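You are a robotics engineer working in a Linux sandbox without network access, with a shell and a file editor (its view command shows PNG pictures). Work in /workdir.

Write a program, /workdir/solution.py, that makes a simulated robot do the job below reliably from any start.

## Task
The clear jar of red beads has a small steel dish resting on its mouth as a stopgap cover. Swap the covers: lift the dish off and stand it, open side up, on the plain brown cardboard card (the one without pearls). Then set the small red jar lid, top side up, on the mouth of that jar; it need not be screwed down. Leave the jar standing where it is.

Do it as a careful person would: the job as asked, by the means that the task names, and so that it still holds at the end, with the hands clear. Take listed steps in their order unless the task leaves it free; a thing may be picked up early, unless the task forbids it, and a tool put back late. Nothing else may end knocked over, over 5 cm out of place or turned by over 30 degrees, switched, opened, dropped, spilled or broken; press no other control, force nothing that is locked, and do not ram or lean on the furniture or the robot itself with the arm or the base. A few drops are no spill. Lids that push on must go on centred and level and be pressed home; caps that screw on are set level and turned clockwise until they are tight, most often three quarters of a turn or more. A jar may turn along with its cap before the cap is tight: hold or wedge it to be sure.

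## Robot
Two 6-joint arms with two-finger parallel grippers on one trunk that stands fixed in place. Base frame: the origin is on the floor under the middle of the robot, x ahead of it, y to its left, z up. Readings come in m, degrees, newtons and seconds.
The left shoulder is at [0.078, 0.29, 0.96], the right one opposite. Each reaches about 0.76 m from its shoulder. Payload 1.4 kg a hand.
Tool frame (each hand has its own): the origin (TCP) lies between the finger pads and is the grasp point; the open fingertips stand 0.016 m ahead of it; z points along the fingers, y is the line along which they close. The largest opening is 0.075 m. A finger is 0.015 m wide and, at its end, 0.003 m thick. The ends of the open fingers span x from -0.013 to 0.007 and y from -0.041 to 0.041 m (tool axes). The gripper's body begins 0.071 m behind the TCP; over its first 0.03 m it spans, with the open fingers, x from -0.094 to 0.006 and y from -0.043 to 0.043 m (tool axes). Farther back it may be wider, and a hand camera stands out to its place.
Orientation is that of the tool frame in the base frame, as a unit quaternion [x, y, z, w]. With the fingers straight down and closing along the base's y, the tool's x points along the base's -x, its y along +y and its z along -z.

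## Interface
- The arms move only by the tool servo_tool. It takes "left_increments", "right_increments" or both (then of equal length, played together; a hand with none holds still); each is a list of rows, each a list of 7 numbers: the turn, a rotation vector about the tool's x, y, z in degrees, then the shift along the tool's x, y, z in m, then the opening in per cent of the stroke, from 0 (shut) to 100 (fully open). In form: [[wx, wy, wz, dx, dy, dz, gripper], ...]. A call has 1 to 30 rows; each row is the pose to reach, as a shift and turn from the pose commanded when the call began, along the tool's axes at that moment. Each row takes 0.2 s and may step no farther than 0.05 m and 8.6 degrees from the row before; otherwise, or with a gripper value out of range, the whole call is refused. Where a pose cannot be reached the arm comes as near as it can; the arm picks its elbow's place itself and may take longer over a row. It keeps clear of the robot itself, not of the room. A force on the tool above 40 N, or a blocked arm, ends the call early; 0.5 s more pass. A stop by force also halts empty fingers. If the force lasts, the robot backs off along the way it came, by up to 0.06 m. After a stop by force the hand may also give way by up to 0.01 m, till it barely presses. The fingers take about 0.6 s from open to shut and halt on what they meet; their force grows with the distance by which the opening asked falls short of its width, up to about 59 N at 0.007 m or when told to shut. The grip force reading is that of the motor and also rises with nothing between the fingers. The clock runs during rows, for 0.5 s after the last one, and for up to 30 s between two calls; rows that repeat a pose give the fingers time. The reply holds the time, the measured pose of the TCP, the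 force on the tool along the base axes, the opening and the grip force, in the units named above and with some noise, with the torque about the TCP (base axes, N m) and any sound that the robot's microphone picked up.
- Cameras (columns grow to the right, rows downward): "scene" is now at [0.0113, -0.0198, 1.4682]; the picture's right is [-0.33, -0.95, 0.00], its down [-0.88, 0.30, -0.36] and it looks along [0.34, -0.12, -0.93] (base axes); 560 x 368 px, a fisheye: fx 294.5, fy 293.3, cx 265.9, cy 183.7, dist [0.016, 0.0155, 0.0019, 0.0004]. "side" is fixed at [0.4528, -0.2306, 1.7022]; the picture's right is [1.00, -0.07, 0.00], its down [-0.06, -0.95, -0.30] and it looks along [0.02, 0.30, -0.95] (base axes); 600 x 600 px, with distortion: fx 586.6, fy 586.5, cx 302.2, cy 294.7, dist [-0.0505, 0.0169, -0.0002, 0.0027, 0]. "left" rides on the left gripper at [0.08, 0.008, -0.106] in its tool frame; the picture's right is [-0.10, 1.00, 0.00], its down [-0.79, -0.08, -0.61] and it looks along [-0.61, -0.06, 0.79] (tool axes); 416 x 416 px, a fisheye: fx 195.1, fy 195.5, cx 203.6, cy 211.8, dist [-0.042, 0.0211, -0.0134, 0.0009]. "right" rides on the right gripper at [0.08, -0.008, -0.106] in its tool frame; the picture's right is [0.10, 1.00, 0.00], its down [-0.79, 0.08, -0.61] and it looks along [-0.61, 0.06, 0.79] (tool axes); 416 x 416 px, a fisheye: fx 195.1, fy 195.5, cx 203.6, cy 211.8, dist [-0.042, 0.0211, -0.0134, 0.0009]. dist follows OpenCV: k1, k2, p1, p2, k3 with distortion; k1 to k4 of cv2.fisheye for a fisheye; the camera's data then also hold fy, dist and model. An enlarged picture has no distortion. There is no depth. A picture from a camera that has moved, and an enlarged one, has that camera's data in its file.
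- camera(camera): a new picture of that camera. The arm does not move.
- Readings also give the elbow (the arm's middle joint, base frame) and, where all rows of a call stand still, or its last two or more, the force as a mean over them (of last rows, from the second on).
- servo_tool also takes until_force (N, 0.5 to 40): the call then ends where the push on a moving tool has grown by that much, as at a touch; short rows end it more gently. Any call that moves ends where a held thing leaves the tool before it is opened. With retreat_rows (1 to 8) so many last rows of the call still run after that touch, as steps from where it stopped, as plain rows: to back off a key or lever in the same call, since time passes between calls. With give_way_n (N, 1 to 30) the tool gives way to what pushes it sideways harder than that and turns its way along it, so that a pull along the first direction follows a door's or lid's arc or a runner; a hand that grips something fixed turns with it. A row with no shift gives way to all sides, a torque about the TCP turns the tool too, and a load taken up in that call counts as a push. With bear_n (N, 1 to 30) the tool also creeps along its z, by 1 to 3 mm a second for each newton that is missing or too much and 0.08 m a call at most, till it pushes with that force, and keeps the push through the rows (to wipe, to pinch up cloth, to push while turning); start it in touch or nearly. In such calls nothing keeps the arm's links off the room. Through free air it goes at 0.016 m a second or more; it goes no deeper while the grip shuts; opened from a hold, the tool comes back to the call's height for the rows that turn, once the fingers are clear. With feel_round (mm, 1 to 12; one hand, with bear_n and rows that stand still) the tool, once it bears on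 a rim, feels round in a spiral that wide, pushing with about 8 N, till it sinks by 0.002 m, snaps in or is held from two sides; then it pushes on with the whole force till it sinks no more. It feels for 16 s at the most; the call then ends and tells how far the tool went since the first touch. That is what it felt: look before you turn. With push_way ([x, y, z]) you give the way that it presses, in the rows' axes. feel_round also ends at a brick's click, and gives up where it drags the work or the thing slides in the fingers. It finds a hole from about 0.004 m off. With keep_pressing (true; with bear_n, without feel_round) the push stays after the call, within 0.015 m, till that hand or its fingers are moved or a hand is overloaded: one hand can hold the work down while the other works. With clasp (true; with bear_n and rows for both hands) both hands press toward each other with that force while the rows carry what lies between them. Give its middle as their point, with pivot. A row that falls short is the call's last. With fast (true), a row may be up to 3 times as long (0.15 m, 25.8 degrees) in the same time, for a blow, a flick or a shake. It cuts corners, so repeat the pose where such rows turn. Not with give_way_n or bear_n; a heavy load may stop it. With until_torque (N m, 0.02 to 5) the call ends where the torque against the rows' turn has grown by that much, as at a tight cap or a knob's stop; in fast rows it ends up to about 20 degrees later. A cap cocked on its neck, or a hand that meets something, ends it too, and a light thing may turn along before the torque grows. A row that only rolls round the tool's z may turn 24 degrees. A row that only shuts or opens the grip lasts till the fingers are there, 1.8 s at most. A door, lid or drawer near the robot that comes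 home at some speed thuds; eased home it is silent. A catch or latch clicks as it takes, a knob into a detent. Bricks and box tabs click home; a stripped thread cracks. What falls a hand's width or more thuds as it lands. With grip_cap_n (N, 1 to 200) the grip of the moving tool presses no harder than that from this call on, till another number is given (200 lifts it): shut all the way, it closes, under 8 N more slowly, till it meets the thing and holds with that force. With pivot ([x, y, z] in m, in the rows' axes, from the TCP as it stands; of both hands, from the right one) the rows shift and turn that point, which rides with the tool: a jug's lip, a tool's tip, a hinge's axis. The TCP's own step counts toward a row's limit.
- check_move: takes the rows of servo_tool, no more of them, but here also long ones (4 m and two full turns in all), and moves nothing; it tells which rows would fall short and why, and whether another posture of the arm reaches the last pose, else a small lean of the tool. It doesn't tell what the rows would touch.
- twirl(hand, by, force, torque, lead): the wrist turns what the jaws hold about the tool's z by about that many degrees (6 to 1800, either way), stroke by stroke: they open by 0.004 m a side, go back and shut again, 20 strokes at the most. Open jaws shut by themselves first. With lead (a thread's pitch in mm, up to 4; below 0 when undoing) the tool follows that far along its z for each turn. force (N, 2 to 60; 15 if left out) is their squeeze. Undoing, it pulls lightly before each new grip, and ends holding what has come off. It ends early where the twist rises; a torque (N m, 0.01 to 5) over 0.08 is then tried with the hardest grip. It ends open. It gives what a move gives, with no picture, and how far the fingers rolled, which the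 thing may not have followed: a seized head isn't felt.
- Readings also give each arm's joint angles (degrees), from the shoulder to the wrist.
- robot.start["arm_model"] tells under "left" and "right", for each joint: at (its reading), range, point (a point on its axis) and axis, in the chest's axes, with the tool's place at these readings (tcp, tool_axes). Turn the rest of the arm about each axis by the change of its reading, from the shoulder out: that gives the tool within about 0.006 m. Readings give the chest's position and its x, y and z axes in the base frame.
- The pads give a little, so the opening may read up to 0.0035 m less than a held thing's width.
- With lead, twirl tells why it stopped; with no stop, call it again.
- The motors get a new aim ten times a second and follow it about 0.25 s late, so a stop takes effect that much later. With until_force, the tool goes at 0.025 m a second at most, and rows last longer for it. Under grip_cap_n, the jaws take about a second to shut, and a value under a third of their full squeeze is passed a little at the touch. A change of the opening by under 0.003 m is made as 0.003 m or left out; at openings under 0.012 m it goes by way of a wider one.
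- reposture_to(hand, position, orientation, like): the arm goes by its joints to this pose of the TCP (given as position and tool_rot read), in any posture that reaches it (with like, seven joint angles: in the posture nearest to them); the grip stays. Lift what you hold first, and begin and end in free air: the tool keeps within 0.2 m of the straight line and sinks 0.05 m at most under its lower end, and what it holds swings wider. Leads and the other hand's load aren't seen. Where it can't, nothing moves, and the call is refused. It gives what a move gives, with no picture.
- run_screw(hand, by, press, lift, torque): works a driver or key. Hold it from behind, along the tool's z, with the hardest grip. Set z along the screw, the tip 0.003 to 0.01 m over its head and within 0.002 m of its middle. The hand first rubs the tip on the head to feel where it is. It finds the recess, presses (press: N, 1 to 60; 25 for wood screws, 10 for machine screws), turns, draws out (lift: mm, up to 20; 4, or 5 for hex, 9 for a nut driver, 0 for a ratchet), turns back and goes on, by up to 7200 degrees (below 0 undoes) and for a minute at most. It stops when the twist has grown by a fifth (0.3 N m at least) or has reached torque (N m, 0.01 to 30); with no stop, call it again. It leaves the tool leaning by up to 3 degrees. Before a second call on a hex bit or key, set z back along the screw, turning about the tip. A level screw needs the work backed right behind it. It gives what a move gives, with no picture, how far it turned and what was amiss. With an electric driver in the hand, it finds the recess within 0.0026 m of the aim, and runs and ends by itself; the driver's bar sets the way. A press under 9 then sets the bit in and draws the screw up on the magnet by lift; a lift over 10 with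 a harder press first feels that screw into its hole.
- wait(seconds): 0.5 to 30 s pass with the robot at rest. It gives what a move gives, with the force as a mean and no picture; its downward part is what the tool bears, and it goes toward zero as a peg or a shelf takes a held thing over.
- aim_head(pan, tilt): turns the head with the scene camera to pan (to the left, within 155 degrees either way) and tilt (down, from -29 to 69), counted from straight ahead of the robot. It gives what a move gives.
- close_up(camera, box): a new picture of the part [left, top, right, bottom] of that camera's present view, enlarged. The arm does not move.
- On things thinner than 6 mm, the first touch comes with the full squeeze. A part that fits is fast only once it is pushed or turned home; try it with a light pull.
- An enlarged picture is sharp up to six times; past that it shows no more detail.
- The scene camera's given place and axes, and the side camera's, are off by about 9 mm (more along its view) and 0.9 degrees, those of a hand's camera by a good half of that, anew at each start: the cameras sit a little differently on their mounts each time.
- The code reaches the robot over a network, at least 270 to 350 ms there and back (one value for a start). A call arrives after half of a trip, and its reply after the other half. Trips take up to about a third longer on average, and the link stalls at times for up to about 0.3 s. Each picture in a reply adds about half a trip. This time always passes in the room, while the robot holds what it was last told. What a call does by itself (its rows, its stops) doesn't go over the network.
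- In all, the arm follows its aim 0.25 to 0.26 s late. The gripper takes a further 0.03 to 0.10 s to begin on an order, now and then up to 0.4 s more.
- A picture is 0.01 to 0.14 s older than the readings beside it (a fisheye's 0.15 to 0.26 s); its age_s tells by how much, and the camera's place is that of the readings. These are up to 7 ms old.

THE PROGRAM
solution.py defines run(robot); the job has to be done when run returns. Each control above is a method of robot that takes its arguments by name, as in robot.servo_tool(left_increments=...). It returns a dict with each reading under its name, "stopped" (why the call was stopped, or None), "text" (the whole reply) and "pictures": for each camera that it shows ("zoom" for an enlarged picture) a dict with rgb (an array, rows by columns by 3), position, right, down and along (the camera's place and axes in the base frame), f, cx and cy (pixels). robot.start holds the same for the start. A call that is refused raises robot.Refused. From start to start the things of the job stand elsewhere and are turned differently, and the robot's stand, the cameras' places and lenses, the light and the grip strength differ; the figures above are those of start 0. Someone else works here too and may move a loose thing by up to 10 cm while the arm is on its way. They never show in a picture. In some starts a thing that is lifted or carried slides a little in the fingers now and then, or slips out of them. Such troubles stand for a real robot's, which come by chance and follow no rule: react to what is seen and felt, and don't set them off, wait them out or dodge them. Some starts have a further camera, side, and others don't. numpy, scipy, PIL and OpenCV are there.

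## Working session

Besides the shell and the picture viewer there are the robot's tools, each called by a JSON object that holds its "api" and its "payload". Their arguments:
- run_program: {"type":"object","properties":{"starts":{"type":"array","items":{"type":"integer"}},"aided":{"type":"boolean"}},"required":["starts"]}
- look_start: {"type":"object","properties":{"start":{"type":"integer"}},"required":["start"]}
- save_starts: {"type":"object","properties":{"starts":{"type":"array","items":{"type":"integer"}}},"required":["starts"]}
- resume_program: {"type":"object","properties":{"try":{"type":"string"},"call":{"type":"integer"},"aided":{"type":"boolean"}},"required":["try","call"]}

Start 0 reads:
time: 0.0
left_position: [0.3004, 0.1474, 0.9764]
left_tool_rot: [0.001, 1.0, 0.003, 0.003]
left_force: [-0.9, 0.1, -0.7]
left_ft_torque: [0.02, -0.02, 0.01]
left_finger_gap: 0.0749
left_gripper_force: 0.2
left_joint angles: [28.5, 11.0, 0.0, 93.3, 75.6, 90.5, 28.3]
left_elbow: [0.1219, 0.2669, 1.2191]
right_position: [0.318, -0.0987, 0.9768]
right_tool_rot: [-0.004, 1.0, -0.004, 0.0]
right_force: [0.0, 0.1, -0.2]
right_ft_torque: [0.0, -0.02, -0.04]
right_finger_gap: 0.0749
right_gripper_force: 0.1
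right_joint angles: [33.9, 20.4, 0.0, 81.2, 78.7, 90.4, 33.5]
right_elbow: [0.1531, -0.2381, 1.2072]
chest position: [-0.0, -0.0001, 0.96]
chest axes: [[1.0, 0.0004, 0.0], [-0.0004, 1.0, 0.0], [0.0, 0.0, 1.0]]
head pan, tilt: [-19.0, 68.8]
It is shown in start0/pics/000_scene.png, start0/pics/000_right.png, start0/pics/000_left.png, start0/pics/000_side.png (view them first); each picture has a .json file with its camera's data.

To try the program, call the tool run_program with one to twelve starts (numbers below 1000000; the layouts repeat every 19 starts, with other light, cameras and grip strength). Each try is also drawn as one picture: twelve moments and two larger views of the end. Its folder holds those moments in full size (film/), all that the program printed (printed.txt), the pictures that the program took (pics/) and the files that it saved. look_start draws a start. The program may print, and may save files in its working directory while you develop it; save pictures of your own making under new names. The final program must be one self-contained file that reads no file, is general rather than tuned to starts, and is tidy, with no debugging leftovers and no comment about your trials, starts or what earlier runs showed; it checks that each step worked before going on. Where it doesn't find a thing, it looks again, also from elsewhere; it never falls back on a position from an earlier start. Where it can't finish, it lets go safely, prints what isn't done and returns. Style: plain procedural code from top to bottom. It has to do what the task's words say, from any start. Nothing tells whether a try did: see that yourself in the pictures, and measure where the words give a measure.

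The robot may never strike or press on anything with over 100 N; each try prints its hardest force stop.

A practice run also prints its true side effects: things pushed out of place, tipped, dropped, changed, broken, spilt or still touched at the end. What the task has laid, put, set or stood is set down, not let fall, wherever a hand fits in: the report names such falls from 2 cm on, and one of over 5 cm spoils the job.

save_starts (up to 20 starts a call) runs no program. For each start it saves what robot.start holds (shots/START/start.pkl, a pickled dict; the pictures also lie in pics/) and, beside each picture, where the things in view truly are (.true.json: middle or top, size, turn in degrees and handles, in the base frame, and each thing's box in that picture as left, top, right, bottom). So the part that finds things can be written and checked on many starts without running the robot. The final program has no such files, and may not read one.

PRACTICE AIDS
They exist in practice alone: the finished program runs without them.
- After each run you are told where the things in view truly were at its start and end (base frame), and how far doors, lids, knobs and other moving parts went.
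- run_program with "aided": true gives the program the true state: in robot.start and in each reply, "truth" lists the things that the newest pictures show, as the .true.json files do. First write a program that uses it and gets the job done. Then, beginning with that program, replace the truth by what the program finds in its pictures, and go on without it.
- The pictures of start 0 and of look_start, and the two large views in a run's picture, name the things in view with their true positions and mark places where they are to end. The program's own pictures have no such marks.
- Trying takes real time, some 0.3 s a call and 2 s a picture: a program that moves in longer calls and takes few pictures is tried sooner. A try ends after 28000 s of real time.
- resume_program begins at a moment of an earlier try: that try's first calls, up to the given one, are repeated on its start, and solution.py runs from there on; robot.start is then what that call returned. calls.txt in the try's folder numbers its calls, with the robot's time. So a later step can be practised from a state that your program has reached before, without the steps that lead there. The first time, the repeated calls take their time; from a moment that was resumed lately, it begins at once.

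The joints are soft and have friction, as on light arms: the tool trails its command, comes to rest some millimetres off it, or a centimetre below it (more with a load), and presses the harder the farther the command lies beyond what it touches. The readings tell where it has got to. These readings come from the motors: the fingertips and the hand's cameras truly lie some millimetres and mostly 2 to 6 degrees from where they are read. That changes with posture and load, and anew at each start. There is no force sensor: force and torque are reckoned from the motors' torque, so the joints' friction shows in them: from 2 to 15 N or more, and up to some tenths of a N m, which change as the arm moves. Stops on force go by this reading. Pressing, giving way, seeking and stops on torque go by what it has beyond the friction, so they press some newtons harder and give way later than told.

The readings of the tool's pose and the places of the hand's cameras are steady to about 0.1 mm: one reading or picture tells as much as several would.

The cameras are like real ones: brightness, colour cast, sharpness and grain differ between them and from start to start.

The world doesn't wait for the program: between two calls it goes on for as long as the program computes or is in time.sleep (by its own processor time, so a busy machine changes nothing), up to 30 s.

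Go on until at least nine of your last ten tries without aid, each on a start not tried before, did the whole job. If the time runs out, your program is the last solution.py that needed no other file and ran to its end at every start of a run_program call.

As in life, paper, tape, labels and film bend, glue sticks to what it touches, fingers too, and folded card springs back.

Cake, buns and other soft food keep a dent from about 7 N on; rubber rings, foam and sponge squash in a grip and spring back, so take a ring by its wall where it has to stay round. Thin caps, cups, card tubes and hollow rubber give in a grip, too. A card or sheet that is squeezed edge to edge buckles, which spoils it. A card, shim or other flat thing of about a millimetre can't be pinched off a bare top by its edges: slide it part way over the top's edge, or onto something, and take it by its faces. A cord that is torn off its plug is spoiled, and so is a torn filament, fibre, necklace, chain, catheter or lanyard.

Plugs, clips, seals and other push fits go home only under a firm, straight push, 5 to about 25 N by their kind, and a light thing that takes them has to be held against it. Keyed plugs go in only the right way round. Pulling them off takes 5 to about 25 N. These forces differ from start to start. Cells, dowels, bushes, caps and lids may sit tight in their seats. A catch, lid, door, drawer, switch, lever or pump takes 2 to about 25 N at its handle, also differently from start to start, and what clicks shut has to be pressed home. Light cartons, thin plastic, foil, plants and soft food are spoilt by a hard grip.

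```bash
cd /workdir; ls -laR . | head -50; cat start0/pics/*.json; nproc; free -g; python3 -c "import cv2, scipy, numpy; print(cv2.__version__, scipy.__version__, numpy.__version__)"; pip list 2>/dev/null
```

```text
.:
total 16
drwxr-xr-x  4 agent agent 4096 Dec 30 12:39 .
drwxr-xr-x 22 root  root  4096 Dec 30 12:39 ..
drwxr-xr-x  2 agent agent 4096 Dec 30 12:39 pics
drwxr-xr-x  3 agent agent 4096 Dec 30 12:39 start0

./pics:
total 8
drwxr-xr-x 2 agent agent 4096 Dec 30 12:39 .
drwxr-xr-x 4 agent agent 4096 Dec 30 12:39 ..

./start0:
total 12
drwxr-xr-x 3 agent agent 4096 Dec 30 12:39 .
drwxr-xr-x 4 agent agent 4096 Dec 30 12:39 ..
drwxr-xr-x 2 agent agent 4096 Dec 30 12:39 pics

./start0/pics:
total 1216
drwxr-xr-x 2 agent agent   4096 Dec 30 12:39 .
drwxr-xr-x 3 agent agent   4096 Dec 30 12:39 ..
-rw-r--r-- 1 agent agent    275 Jan  1  1970 000_left.json
-rw-r--r-- 1 agent agent 259977 Jan  1  1970 000_left.png
-rw-r--r-- 1 agent agent    274 Jan  1  1970 000_right.json
-rw-r--r-- 1 agent agent 193383 Jan  1  1970 000_right.png
-rw-r--r-- 1 agent agent    271 Jan  1  1970 000_scene.json
-rw-r--r-- 1 agent agent 323236 Jan  1  1970 000_scene.png
-rw-r--r-- 1 agent agent    277 Jan  1  1970 000_side.json
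-rw-r--r-- 1 agent agent 434990 Jan  1  1970 000_side.png
{"position": [0.2208, 0.1556, 1.0817], "right": [0.1001, 0.9949, 0.0068], "down": [0.7833, -0.0831, 0.6161], "along": [0.6136, -0.0563, -0.7877], "f": 195.1, "cx": 203.6, "cy": 211.8, "fy": 195.5, "dist": [-0.042, 0.0211, -0.0134, 0.0009], "model": "fisheye", "age_s": 0.177}{"position": [0.2378, -0.1057, 1.0825], "right": [-0.104, 0.9946, -0.0071], "down": [0.7861, 0.0865, 0.6121], "along": [0.6094, 0.058, -0.7907], "f": 195.1, "cx": 203.6, "cy": 211.8, "fy": 195.5, "dist": [-0.042, 0.0211, -0.0134, 0.0009], "model": "fisheye", "age_s": 0.205}{"position": [0.0113, -0.0198, 1.4682], "right": [-0.3257, -0.9455, 0.0], "down": [-0.8812, 0.3036, -0.3624], "along": [0.3426, -0.118, -0.932], "f": 294.5, "cx": 265.9, "cy": 183.7, "fy": 293.3, "dist": [0.016, 0.0155, 0.0019, 0.0004], "model": "fisheye", "age_s": 0.23}{"position": [0.4528, -0.2306, 1.7022], "right": [0.9977, -0.0671, 0.0], "down": [-0.064, -0.9514, -0.3013], "along": [0.0202, 0.3007, -0.9535], "f": 586.6, "cx": 302.2, "cy": 294.7, "fy": 586.5, "dist": [-0.0505, 0.0169, -0.0002, 0.0027, 0], "model": "radial", "age_s": 0.072}2
               total        used        free      shared  buff/cache   available
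Mem:               3           0           3           0           0           3
Swap:              0           0           0
4.12.0 1.16.1 2.3.5
```

View /workdir/start0/pics/000_scene.png

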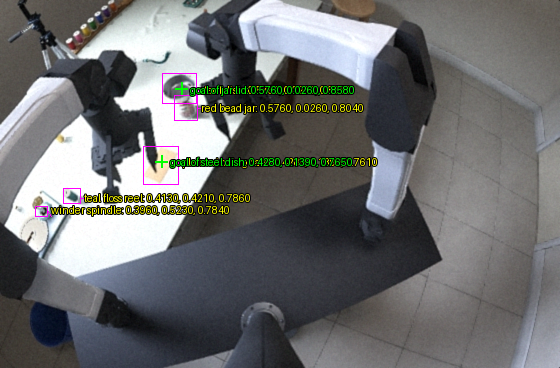

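View /workdir/start0/pics/000_right.png

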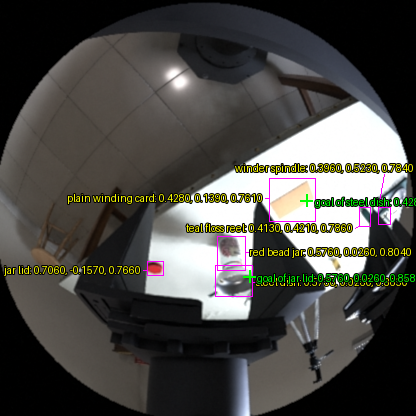

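View /workdir/start0/pics/000_left.png

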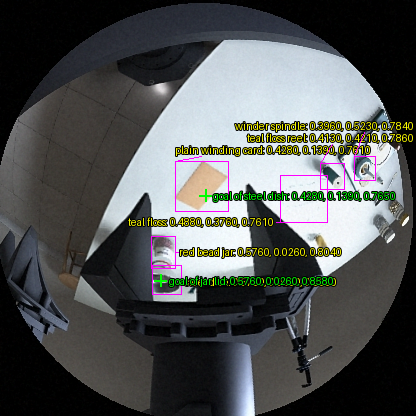

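View /workdir/start0/pics/000_side.png

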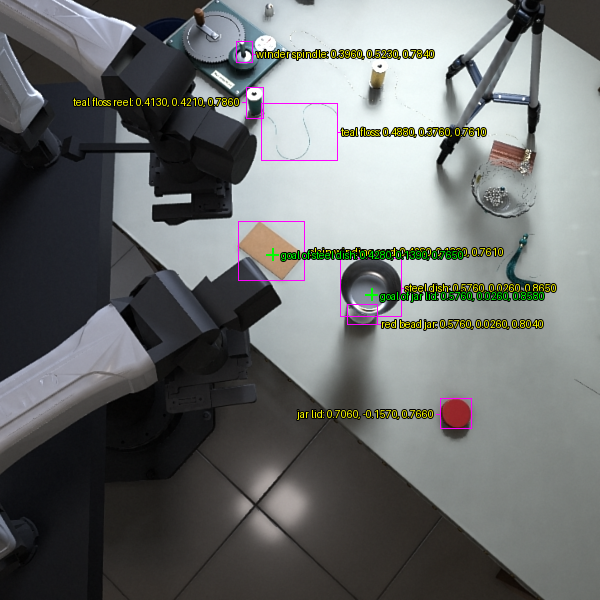

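{"api": "save_starts", "payload": {"starts": [0,1,2,3,4,5,6,7,8,9,10,11,12,13,14,15,16,17,18,19]}}

```text
shots/0: start.pkl, pics/000_scene.true.json, pics/000_right.true.json, pics/000_left.true.json, pics/000_side.true.json
shots/1: start.pkl, pics/000_scene.true.json, pics/000_right.true.json, pics/000_left.true.json, pics/000_side.true.json
shots/2: start.pkl, pics/000_scene.true.json, pics/000_right.true.json, pics/000_left.true.json, pics/000_side.true.json
shots/3: start.pkl, pics/000_scene.true.json, pics/000_right.true.json, pics/000_left.true.json, pics/000_side.true.json
shots/4: start.pkl, pics/000_scene.true.json, pics/000_right.true.json, pics/000_left.true.json, pics/000_side.true.json
shots/5: start.pkl, pics/000_scene.true.json, pics/000_right.true.json, pics/000_left.true.json, pics/000_side.true.json
shots/6: start.pkl, pics/000_scene.true.json, pics/000_right.true.json, pics/000_left.true.json, pics/000_side.true.json
shots/7: start.pkl, pics/000_scene.true.json, pics/000_right.true.json, pics/000_left.true.json, pics/000_side.true.json
shots/8: start.pkl, pics/000_scene.true.json, pics/000_right.true.json, pics/000_left.true.json, pics/000_side.true.json
shots/9: start.pkl, pics/000_scene.true.json, pics/000_right.true.json, pics/000_left.true.json, pics/000_side.true.json
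shots/10: start.pkl, pics/000_scene.true.json, pics/000_right.true.json, pics/000_left.true.json, pics/000_side.true.json
shots/11: start.pkl, pics/000_scene.true.json, pics/000_right.true.json, pics/000_left.true.json, pics/000_side.true.json
shots/12: start.pkl, pics/000_scene.true.json, pics/000_right.true.json, pics/000_left.true.json, pics/000_side.true.json
shots/13: start.pkl, pics/000_scene.true.json, pics/000_right.true.json, pics/000_left.true.json, pics/000_side.true.json
shots/14: start.pkl, pics/000_scene.true.json, pics/000_right.true.json, pics/000_left.true.json, pics/000_side.true.json
shots/15: start.pkl, pics/000_scene.true.json, pics/000_right.true.json, pics/000_left.true.json, pics/000_side.true.json
shots/16: start.pkl, pics/000_scene.true.json, pics/000_right.true.json, pics/000_left.true.json, pics/000_side.true.json
shots/17: start.pkl, pics/000_scene.true.json, pics/000_right.true.json, pics/000_left.true.json, pics/000_side.true.json
shots/18: start.pkl, pics/000_scene.true.json, pics/000_right.true.json, pics/000_left.true.json, pics/000_side.true.json
shots/19: start.pkl, pics/000_scene.true.json, pics/000_right.true.json, pics/000_left.true.json, pics/000_side.true.json
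```

```bash
cd /workdir; ls shots/0 shots/0/pics; for f in shots/0/pics/*.true.json; do echo $f; cat $f; echo; done; python3 -c "
import pickle
d=pickle.load(open('shots/0/start.pkl','rb'))
for k,v in d.items():
    if k=='pictures':
        for c,p in v.items(): print(c,{a:(b if a!='rgb' else b.shape) for a,b in p.items()})
    else: print(k,repr(v))
"
```

```text
shots/0:
pics
start.pkl

shots/0/pics:
000_left.json
000_left.png
000_left.true.json
000_right.json
000_right.png
000_right.true.json
000_scene.json
000_scene.png
000_scene.true.json
000_side.json
000_side.png
000_side.true.json
shots/0/pics/000_left.true.json
{"time_s": 0.0, "things": [{"name": "steel dish", "centre": [0.576, 0.026, 0.865], "size": [0.09, 0.088, 0.035], "yaw": -131.0, "tilt": 0, "foot_top_z": [0.848, 0.883], "box": [152, 265, 181, 294]}, {"name": "plain winding card", "centre": [0.428, 0.139, 0.761], "size": [0.1, 0.06, 0.002], "yaw": -42.0, "tilt": 0, "foot_top_z": [0.76, 0.762], "box": [175, 161, 228, 211]}, {"name": "jar lid", "centre": [0.706, -0.157, 0.766], "size": [0.046, 0.046, 0.013], "yaw": -45.0, "tilt": 0, "foot_top_z": [0.76, 0.773]}, {"name": "red bead jar", "centre": [0.576, 0.026, 0.804], "size": [0.054, 0.054, 0.088], "yaw": -131.0, "tilt": 0, "foot_top_z": [0.76, 0.848], "box": [151, 236, 175, 268]}, {"name": "teal floss reel", "centre": [0.413, 0.421, 0.786], "size": [0.027, 0.027, 0.052], "yaw": -45.0, "tilt": 0, "foot_top_z": [0.76, 0.812], "box": [320, 163, 344, 189]}, {"name": "teal floss", "centre": [0.488, 0.376, 0.761], "corners": [[0.545, 0.424, 0.76], [0.424, 0.41, 0.782], [0.462, 0.317, 0.76], [0.565, 0.4, 0.76]], "top_z": 0.782, "box": [280, 175, 327, 222]}, {"name": "winder spindle", "centre": [0.396, 0.523, 0.784], "moves": "turns", "axis": [0.0, 0.0, 1.0], "pivot":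 [0.396, 0.523, 0.76], "now": 0.0, "shut_open": [0.0, 360.0], "box": [354, 156, 375, 180]}]}
shots/0/pics/000_right.true.json
{"time_s": 0.0, "things": [{"name": "steel dish", "centre": [0.576, 0.026, 0.865], "size": [0.09, 0.088, 0.035], "yaw": -131.0, "tilt": 0, "foot_top_z": [0.848, 0.883], "box": [215, 265, 252, 296]}, {"name": "plain winding card", "centre": [0.428, 0.139, 0.761], "size": [0.1, 0.06, 0.002], "yaw": -42.0, "tilt": 0, "foot_top_z": [0.76, 0.762], "box": [269, 178, 315, 221]}, {"name": "jar lid", "centre": [0.706, -0.157, 0.766], "size": [0.046, 0.046, 0.013], "yaw": -45.0, "tilt": 0, "foot_top_z": [0.76, 0.773], "box": [147, 261, 163, 275]}, {"name": "red bead jar", "centre": [0.576, 0.026, 0.804], "size": [0.054, 0.054, 0.088], "yaw": -131.0, "tilt": 0, "foot_top_z": [0.76, 0.848], "box": [217, 236, 245, 270]}, {"name": "teal floss reel", "centre": [0.413, 0.421, 0.786], "size": [0.027, 0.027, 0.052], "yaw": -45.0, "tilt": 0, "foot_top_z": [0.76, 0.812], "box": [359, 207, 370, 226]}, {"name": "teal floss", "centre": [0.488, 0.376, 0.761], "corners": [[0.545, 0.424, 0.76], [0.424, 0.41, 0.782], [0.462, 0.317, 0.76], [0.565, 0.4, 0.76]], "top_z": 0.782}, {"name": "winder spindle", "centre": [0.396, 0.523, 0.784], "moves": "turns", "axis": [0.0, 0.0, 1.0], "pivot": [0.396, 0.523, 0.76], "now": 0.0, "shut_open": [0.0, 360.0], "box": [378, 207, 390, 224]}]}
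shots/0/pics/000_scene.true.json
{"time_s": 0.0, "things": [{"name": "steel dish", "centre": [0.576, 0.026, 0.865], "size": [0.09, 0.088, 0.035], "yaw": -131.0, "tilt": 0, "foot_top_z": [0.848, 0.883], "box": [162, 73, 196, 103]}, {"name": "plain winding card", "centre": [0.428, 0.139, 0.761], "size": [0.1, 0.06, 0.002], "yaw": -42.0, "tilt": 0, "foot_top_z": [0.76, 0.762], "box": [143, 146, 178, 184]}, {"name": "jar lid", "centre": [0.706, -0.157, 0.766], "size": [0.046, 0.046, 0.013], "yaw": -45.0, "tilt": 0, "foot_top_z": [0.76, 0.773]}, {"name": "red bead jar", "centre": [0.576, 0.026, 0.804], "size": [0.054, 0.054, 0.088], "yaw": -131.0, "tilt": 0, "foot_top_z": [0.76, 0.848], "box": [174, 95, 197, 120]}, {"name": "teal floss reel", "centre": [0.413, 0.421, 0.786], "size": [0.027, 0.027, 0.052], "yaw": -45.0, "tilt": 0, "foot_top_z": [0.76, 0.812], "box": [63, 188, 80, 203]}, {"name": "teal floss", "centre": [0.488, 0.376, 0.761], "corners": [[0.545, 0.424, 0.76], [0.424, 0.41, 0.782], [0.462, 0.317, 0.76], [0.565, 0.4, 0.76]], "top_z": 0.782}, {"name": "winder spindle", "centre": [0.396, 0.523, 0.784], "moves": "turns", "axis": [0.0, 0.0, 1.0], "pivot": [0.396, 0.523, 0.76], "now": 0.0, "shut_open": [0.0, 360.0], "box": [35, 206, 47, 216]}]}
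shots/0/pics/000_side.true.json
{"time_s": 0.0, "things": [{"name": "steel dish", "centre": [0.576, 0.026, 0.865], "size": [0.09, 0.088, 0.035], "yaw": -131.0, "tilt": 0, "foot_top_z": [0.848, 0.883], "box": [340, 258, 401, 316]}, {"name": "plain winding card", "centre": [0.428, 0.139, 0.761], "size": [0.1, 0.06, 0.002], "yaw": -42.0, "tilt": 0, "foot_top_z": [0.76, 0.762], "box": [238, 221, 304, 280]}, {"name": "jar lid", "centre": [0.706, -0.157, 0.766], "size": [0.046, 0.046, 0.013], "yaw": -45.0, "tilt": 0, "foot_top_z": [0.76, 0.773], "box": [440, 398, 471, 428]}, {"name": "red bead jar", "centre": [0.576, 0.026, 0.804], "size": [0.054, 0.054, 0.088], "yaw": -131.0, "tilt": 0, "foot_top_z": [0.76, 0.848], "box": [347, 304, 377, 324]}, {"name": "teal floss reel", "centre": [0.413, 0.421, 0.786], "size": [0.027, 0.027, 0.052], "yaw": -45.0, "tilt": 0, "foot_top_z": [0.76, 0.812], "box": [246, 87, 263, 118]}, {"name": "teal floss", "centre": [0.488, 0.376, 0.761], "corners": [[0.545, 0.424, 0.76], [0.424, 0.41, 0.782], [0.462, 0.317, 0.76], [0.565, 0.4, 0.76]], "top_z": 0.782, "box": [261, 103, 337, 160]}, {"name": "winder spindle", "centre": [0.396, 0.523, 0.784], "moves": "turns", "axis": [0.0, 0.0, 1.0], "pivot": [0.396, 0.523, 0.76], "now": 0.0, "shut_open": [0.0, 360.0], "box": [236, 41, 252, 62]}]}
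stopped None
text 'time: 0.0\nleft_position: [0.3004, 0.1474, 0.9764]\nleft_tool_rot: [0.001, 1.0, 0.003, 0.003]\nleft_force: [-0.9, 0.1, -0.7]\nleft_ft_torque: [0.02, -0.02, 0.01]\nleft_finger_gap: 0.0749\nleft_gripper_force: 0.2\nleft_joint angles: [28.5, 11.0, 0.0, 93.3, 75.6, 90.5, 28.3]\nleft_elbow: [0.1219, 0.2669, 1.2191]\nright_position: [0.318, -0.0987, 0.9768]\nright_tool_rot: [-0.004, 1.0, -0.004, 0.0]\nright_force: [0.0, 0.1, -0.2]\nright_ft_torque: [0.0, -0.02, -0.04]\nright_finger_gap: 0.0749\nright_gripper_force: 0.1\nright_joint angles: [33.9, 20.4, 0.0, 81.2, 78.7, 90.4, 33.5]\nright_elbow: [0.1531, -0.2381, 1.2072]\nchest position: [-0.0, -0.0001, 0.96]\nchest axes: [[1.0, 0.0004, 0.0], [-0.0004, 1.0, 0.0], [0.0, 0.0, 1.0]]\nhead pan, tilt: [-19.0, 68.8]'
time 0.0
left_position [0.3004, 0.1474, 0.9764]
left_tool_rot [0.001, 1.0, 0.003, 0.003]
left_force [-0.9, 0.1, -0.7]
left_ft_torque [0.02, -0.02, 0.01]
left_finger_gap 0.0749
left_gripper_force 0.2
left_joint angles [28.5, 11.0, 0.0, 93.3, 75.6, 90.5, 28.3]
left_elbow [0.1219, 0.2669, 1.2191]
right_position [0.318, -0.0987, 0.9768]
right_tool_rot [-0.004, 1.0, -0.004, 0.0]
right_force [0.0, 0.1, -0.2]
right_ft_torque [0.0, -0.02, -0.04]
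right_finger_gap 0.0749
right_gripper_force 0.1
right_joint angles [33.9, 20.4, 0.0, 81.2, 78.7, 90.4, 33.5]
right_elbow [0.1531, -0.2381, 1.2072]
chest position [-0.0, -0.0001, 0.96]
chest axes [[1.0, 0.0004, 0.0], [-0.0004, 1.0, 0.0], [0.0, 0.0, 1.0]]
head pan, tilt [-19.0, 68.8]
scene {'position': array([ 0.0113, -0.0198,  1.4682]), 'right': array([-0.3257, -0.9455,  0.    ]), 'down': array([-0.8812,  0.3036, -0.3624]), 'along': array([ 0.3426, -0.118 , -0.932 ]), 'f': 294.5, 'cx': 265.9, 'cy': 183.7, 'fy': 293.3, 'dist': array([0.016 , 0.0155, 0.0019, 0.0004]), 'model': 'fisheye', 'age_s': 0.23, 'rgb': (368, 560, 3)}
right {'position': array([ 0.2378, -0.1057,  1.0825]), 'right': array([-0.104 ,  0.9946, -0.0071]), 'down': array([0.7861, 0.0865, 0.6121]), 'along': array([ 0.6094,  0.058 , -0.7907]), 'f': 195.1, 'cx': 203.6, 'cy': 211.8, 'fy': 195.5, 'dist': array([-0.042 ,  0.0211, -0.0134,  0.0009]), 'model': 'fisheye', 'age_s': 0.205, 'rgb': (416, 416, 3)}
left {'position': array([0.2208, 0.1556, 1.0817]), 'right': array([0.1001, 0.9949, 0.0068]), 'down': array([ 0.7833, -0.0831,  0.6161]), 'along': array([ 0.6136, -0.0563, -0.7877]), 'f': 195.1, 'cx': 203.6, 'cy': 211.8, 'fy': 195.5, 'dist': array([-0.042 ,  0.0211, -0.0134,  0.0009]), 'model': 'fisheye', 'age_s': 0.177, 'rgb': (416, 416, 3)}
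side {'position': array([ 0.4528, -0.2306,  1.7022]), 'right': array([ 0.9977, -0.0671,  0.    ]), 'down': array([-0.064 , -0.9514, -0.3013]), 'along': array([ 0.0202,  0.3007, -0.9535]), 'f': 586.6, 'cx': 302.2, 'cy': 294.7, 'fy': 586.5, 'dist': array([-0.0505,  0.0169, -0.0002,  0.0027,  0.    ]), 'model': 'radial', 'age_s': 0.072, 'rgb': (600, 600, 3)}
arm_model {'left': {'at': [28.47, 10.96, 0.0, 93.29, 75.61, 90.46, 28.33], 'range': [[-148.0, 173.0], [-88.0, 118.0], [0.0, 0.0], [2.0, 175.0], [-88.0, 88.0], [2.0, 178.0], [-118.0, 118.0]], 'point': [[0.06, 0.3, -0.0409], [0.0776, 0.2904, 0.0], [0.0776, 0.2904, 0.0], [0.1217, 0.2665, 0.2592], [0.3434, 0.1463, 0.257], [0.3783, 0.1274, 0.1831], [0.3438, 0.1464, 0.1477]], 'axis': [[0.0, 0.0, -1.0], [0.4767, 0.8791, 0.0], [0.0, 0.0, 0.0], [0.4767, 0.8791, 0.0], [0.4767, 0.8791, 0.0], [0.8791, -0.4767, 0.0023], [-0.0058, -0.006, 1.0]], 'slides': [False, False, False, False, False, False, False], 'tcp': [0.3006, 0.1473, 0.0164], 'tool_axes': [[-1.0, 0.0024, -0.0058], [0.0024, 1.0, 0.006], [0.0058, 0.006, -1.0]]}, 'right': {'at': [33.87, 20.38, 0.0, 81.16, 78.68, 90.37, 33.52], 'range': [[-148.0, 173.0], [-88.0, 118.0], [0.0, 0.0], [2.0, 175.0], [-88.0, 88.0], [2.0, 178.0], [-118.0, 118.0]], 'point': [[0.06, -0.3, -0.0409], [0.0766, -0.2888, 0.0], [0.0766, -0.2888, 0.0], [0.1529, -0.2376, 0.2475], [0.3622, -0.0971, 0.2572], [0.3948, -0.0753, 0.1831], [0.362, -0.0976, 0.1479]], 'axis': [[0.0, 0.0, 1.0], [-0.5573, 0.8303, 0.0], [0.0, 0.0, 0.0], [-0.5573, 0.8303, 0.0], [-0.5573, 0.8303, 0.0], [-0.8303, -0.5573, 0.0038], [0.0005, -0.0075, -1.0]], 'slides': [False, False, False, False, False, False, False], 'tcp': [0.3181, -0.0988, 0.0169], 'tool_axes': [[-1.0, -0.0062, -0.0005], [-0.0062, 1.0, -0.0075], [0.0005, -0.0075, -1.0]]}}
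```

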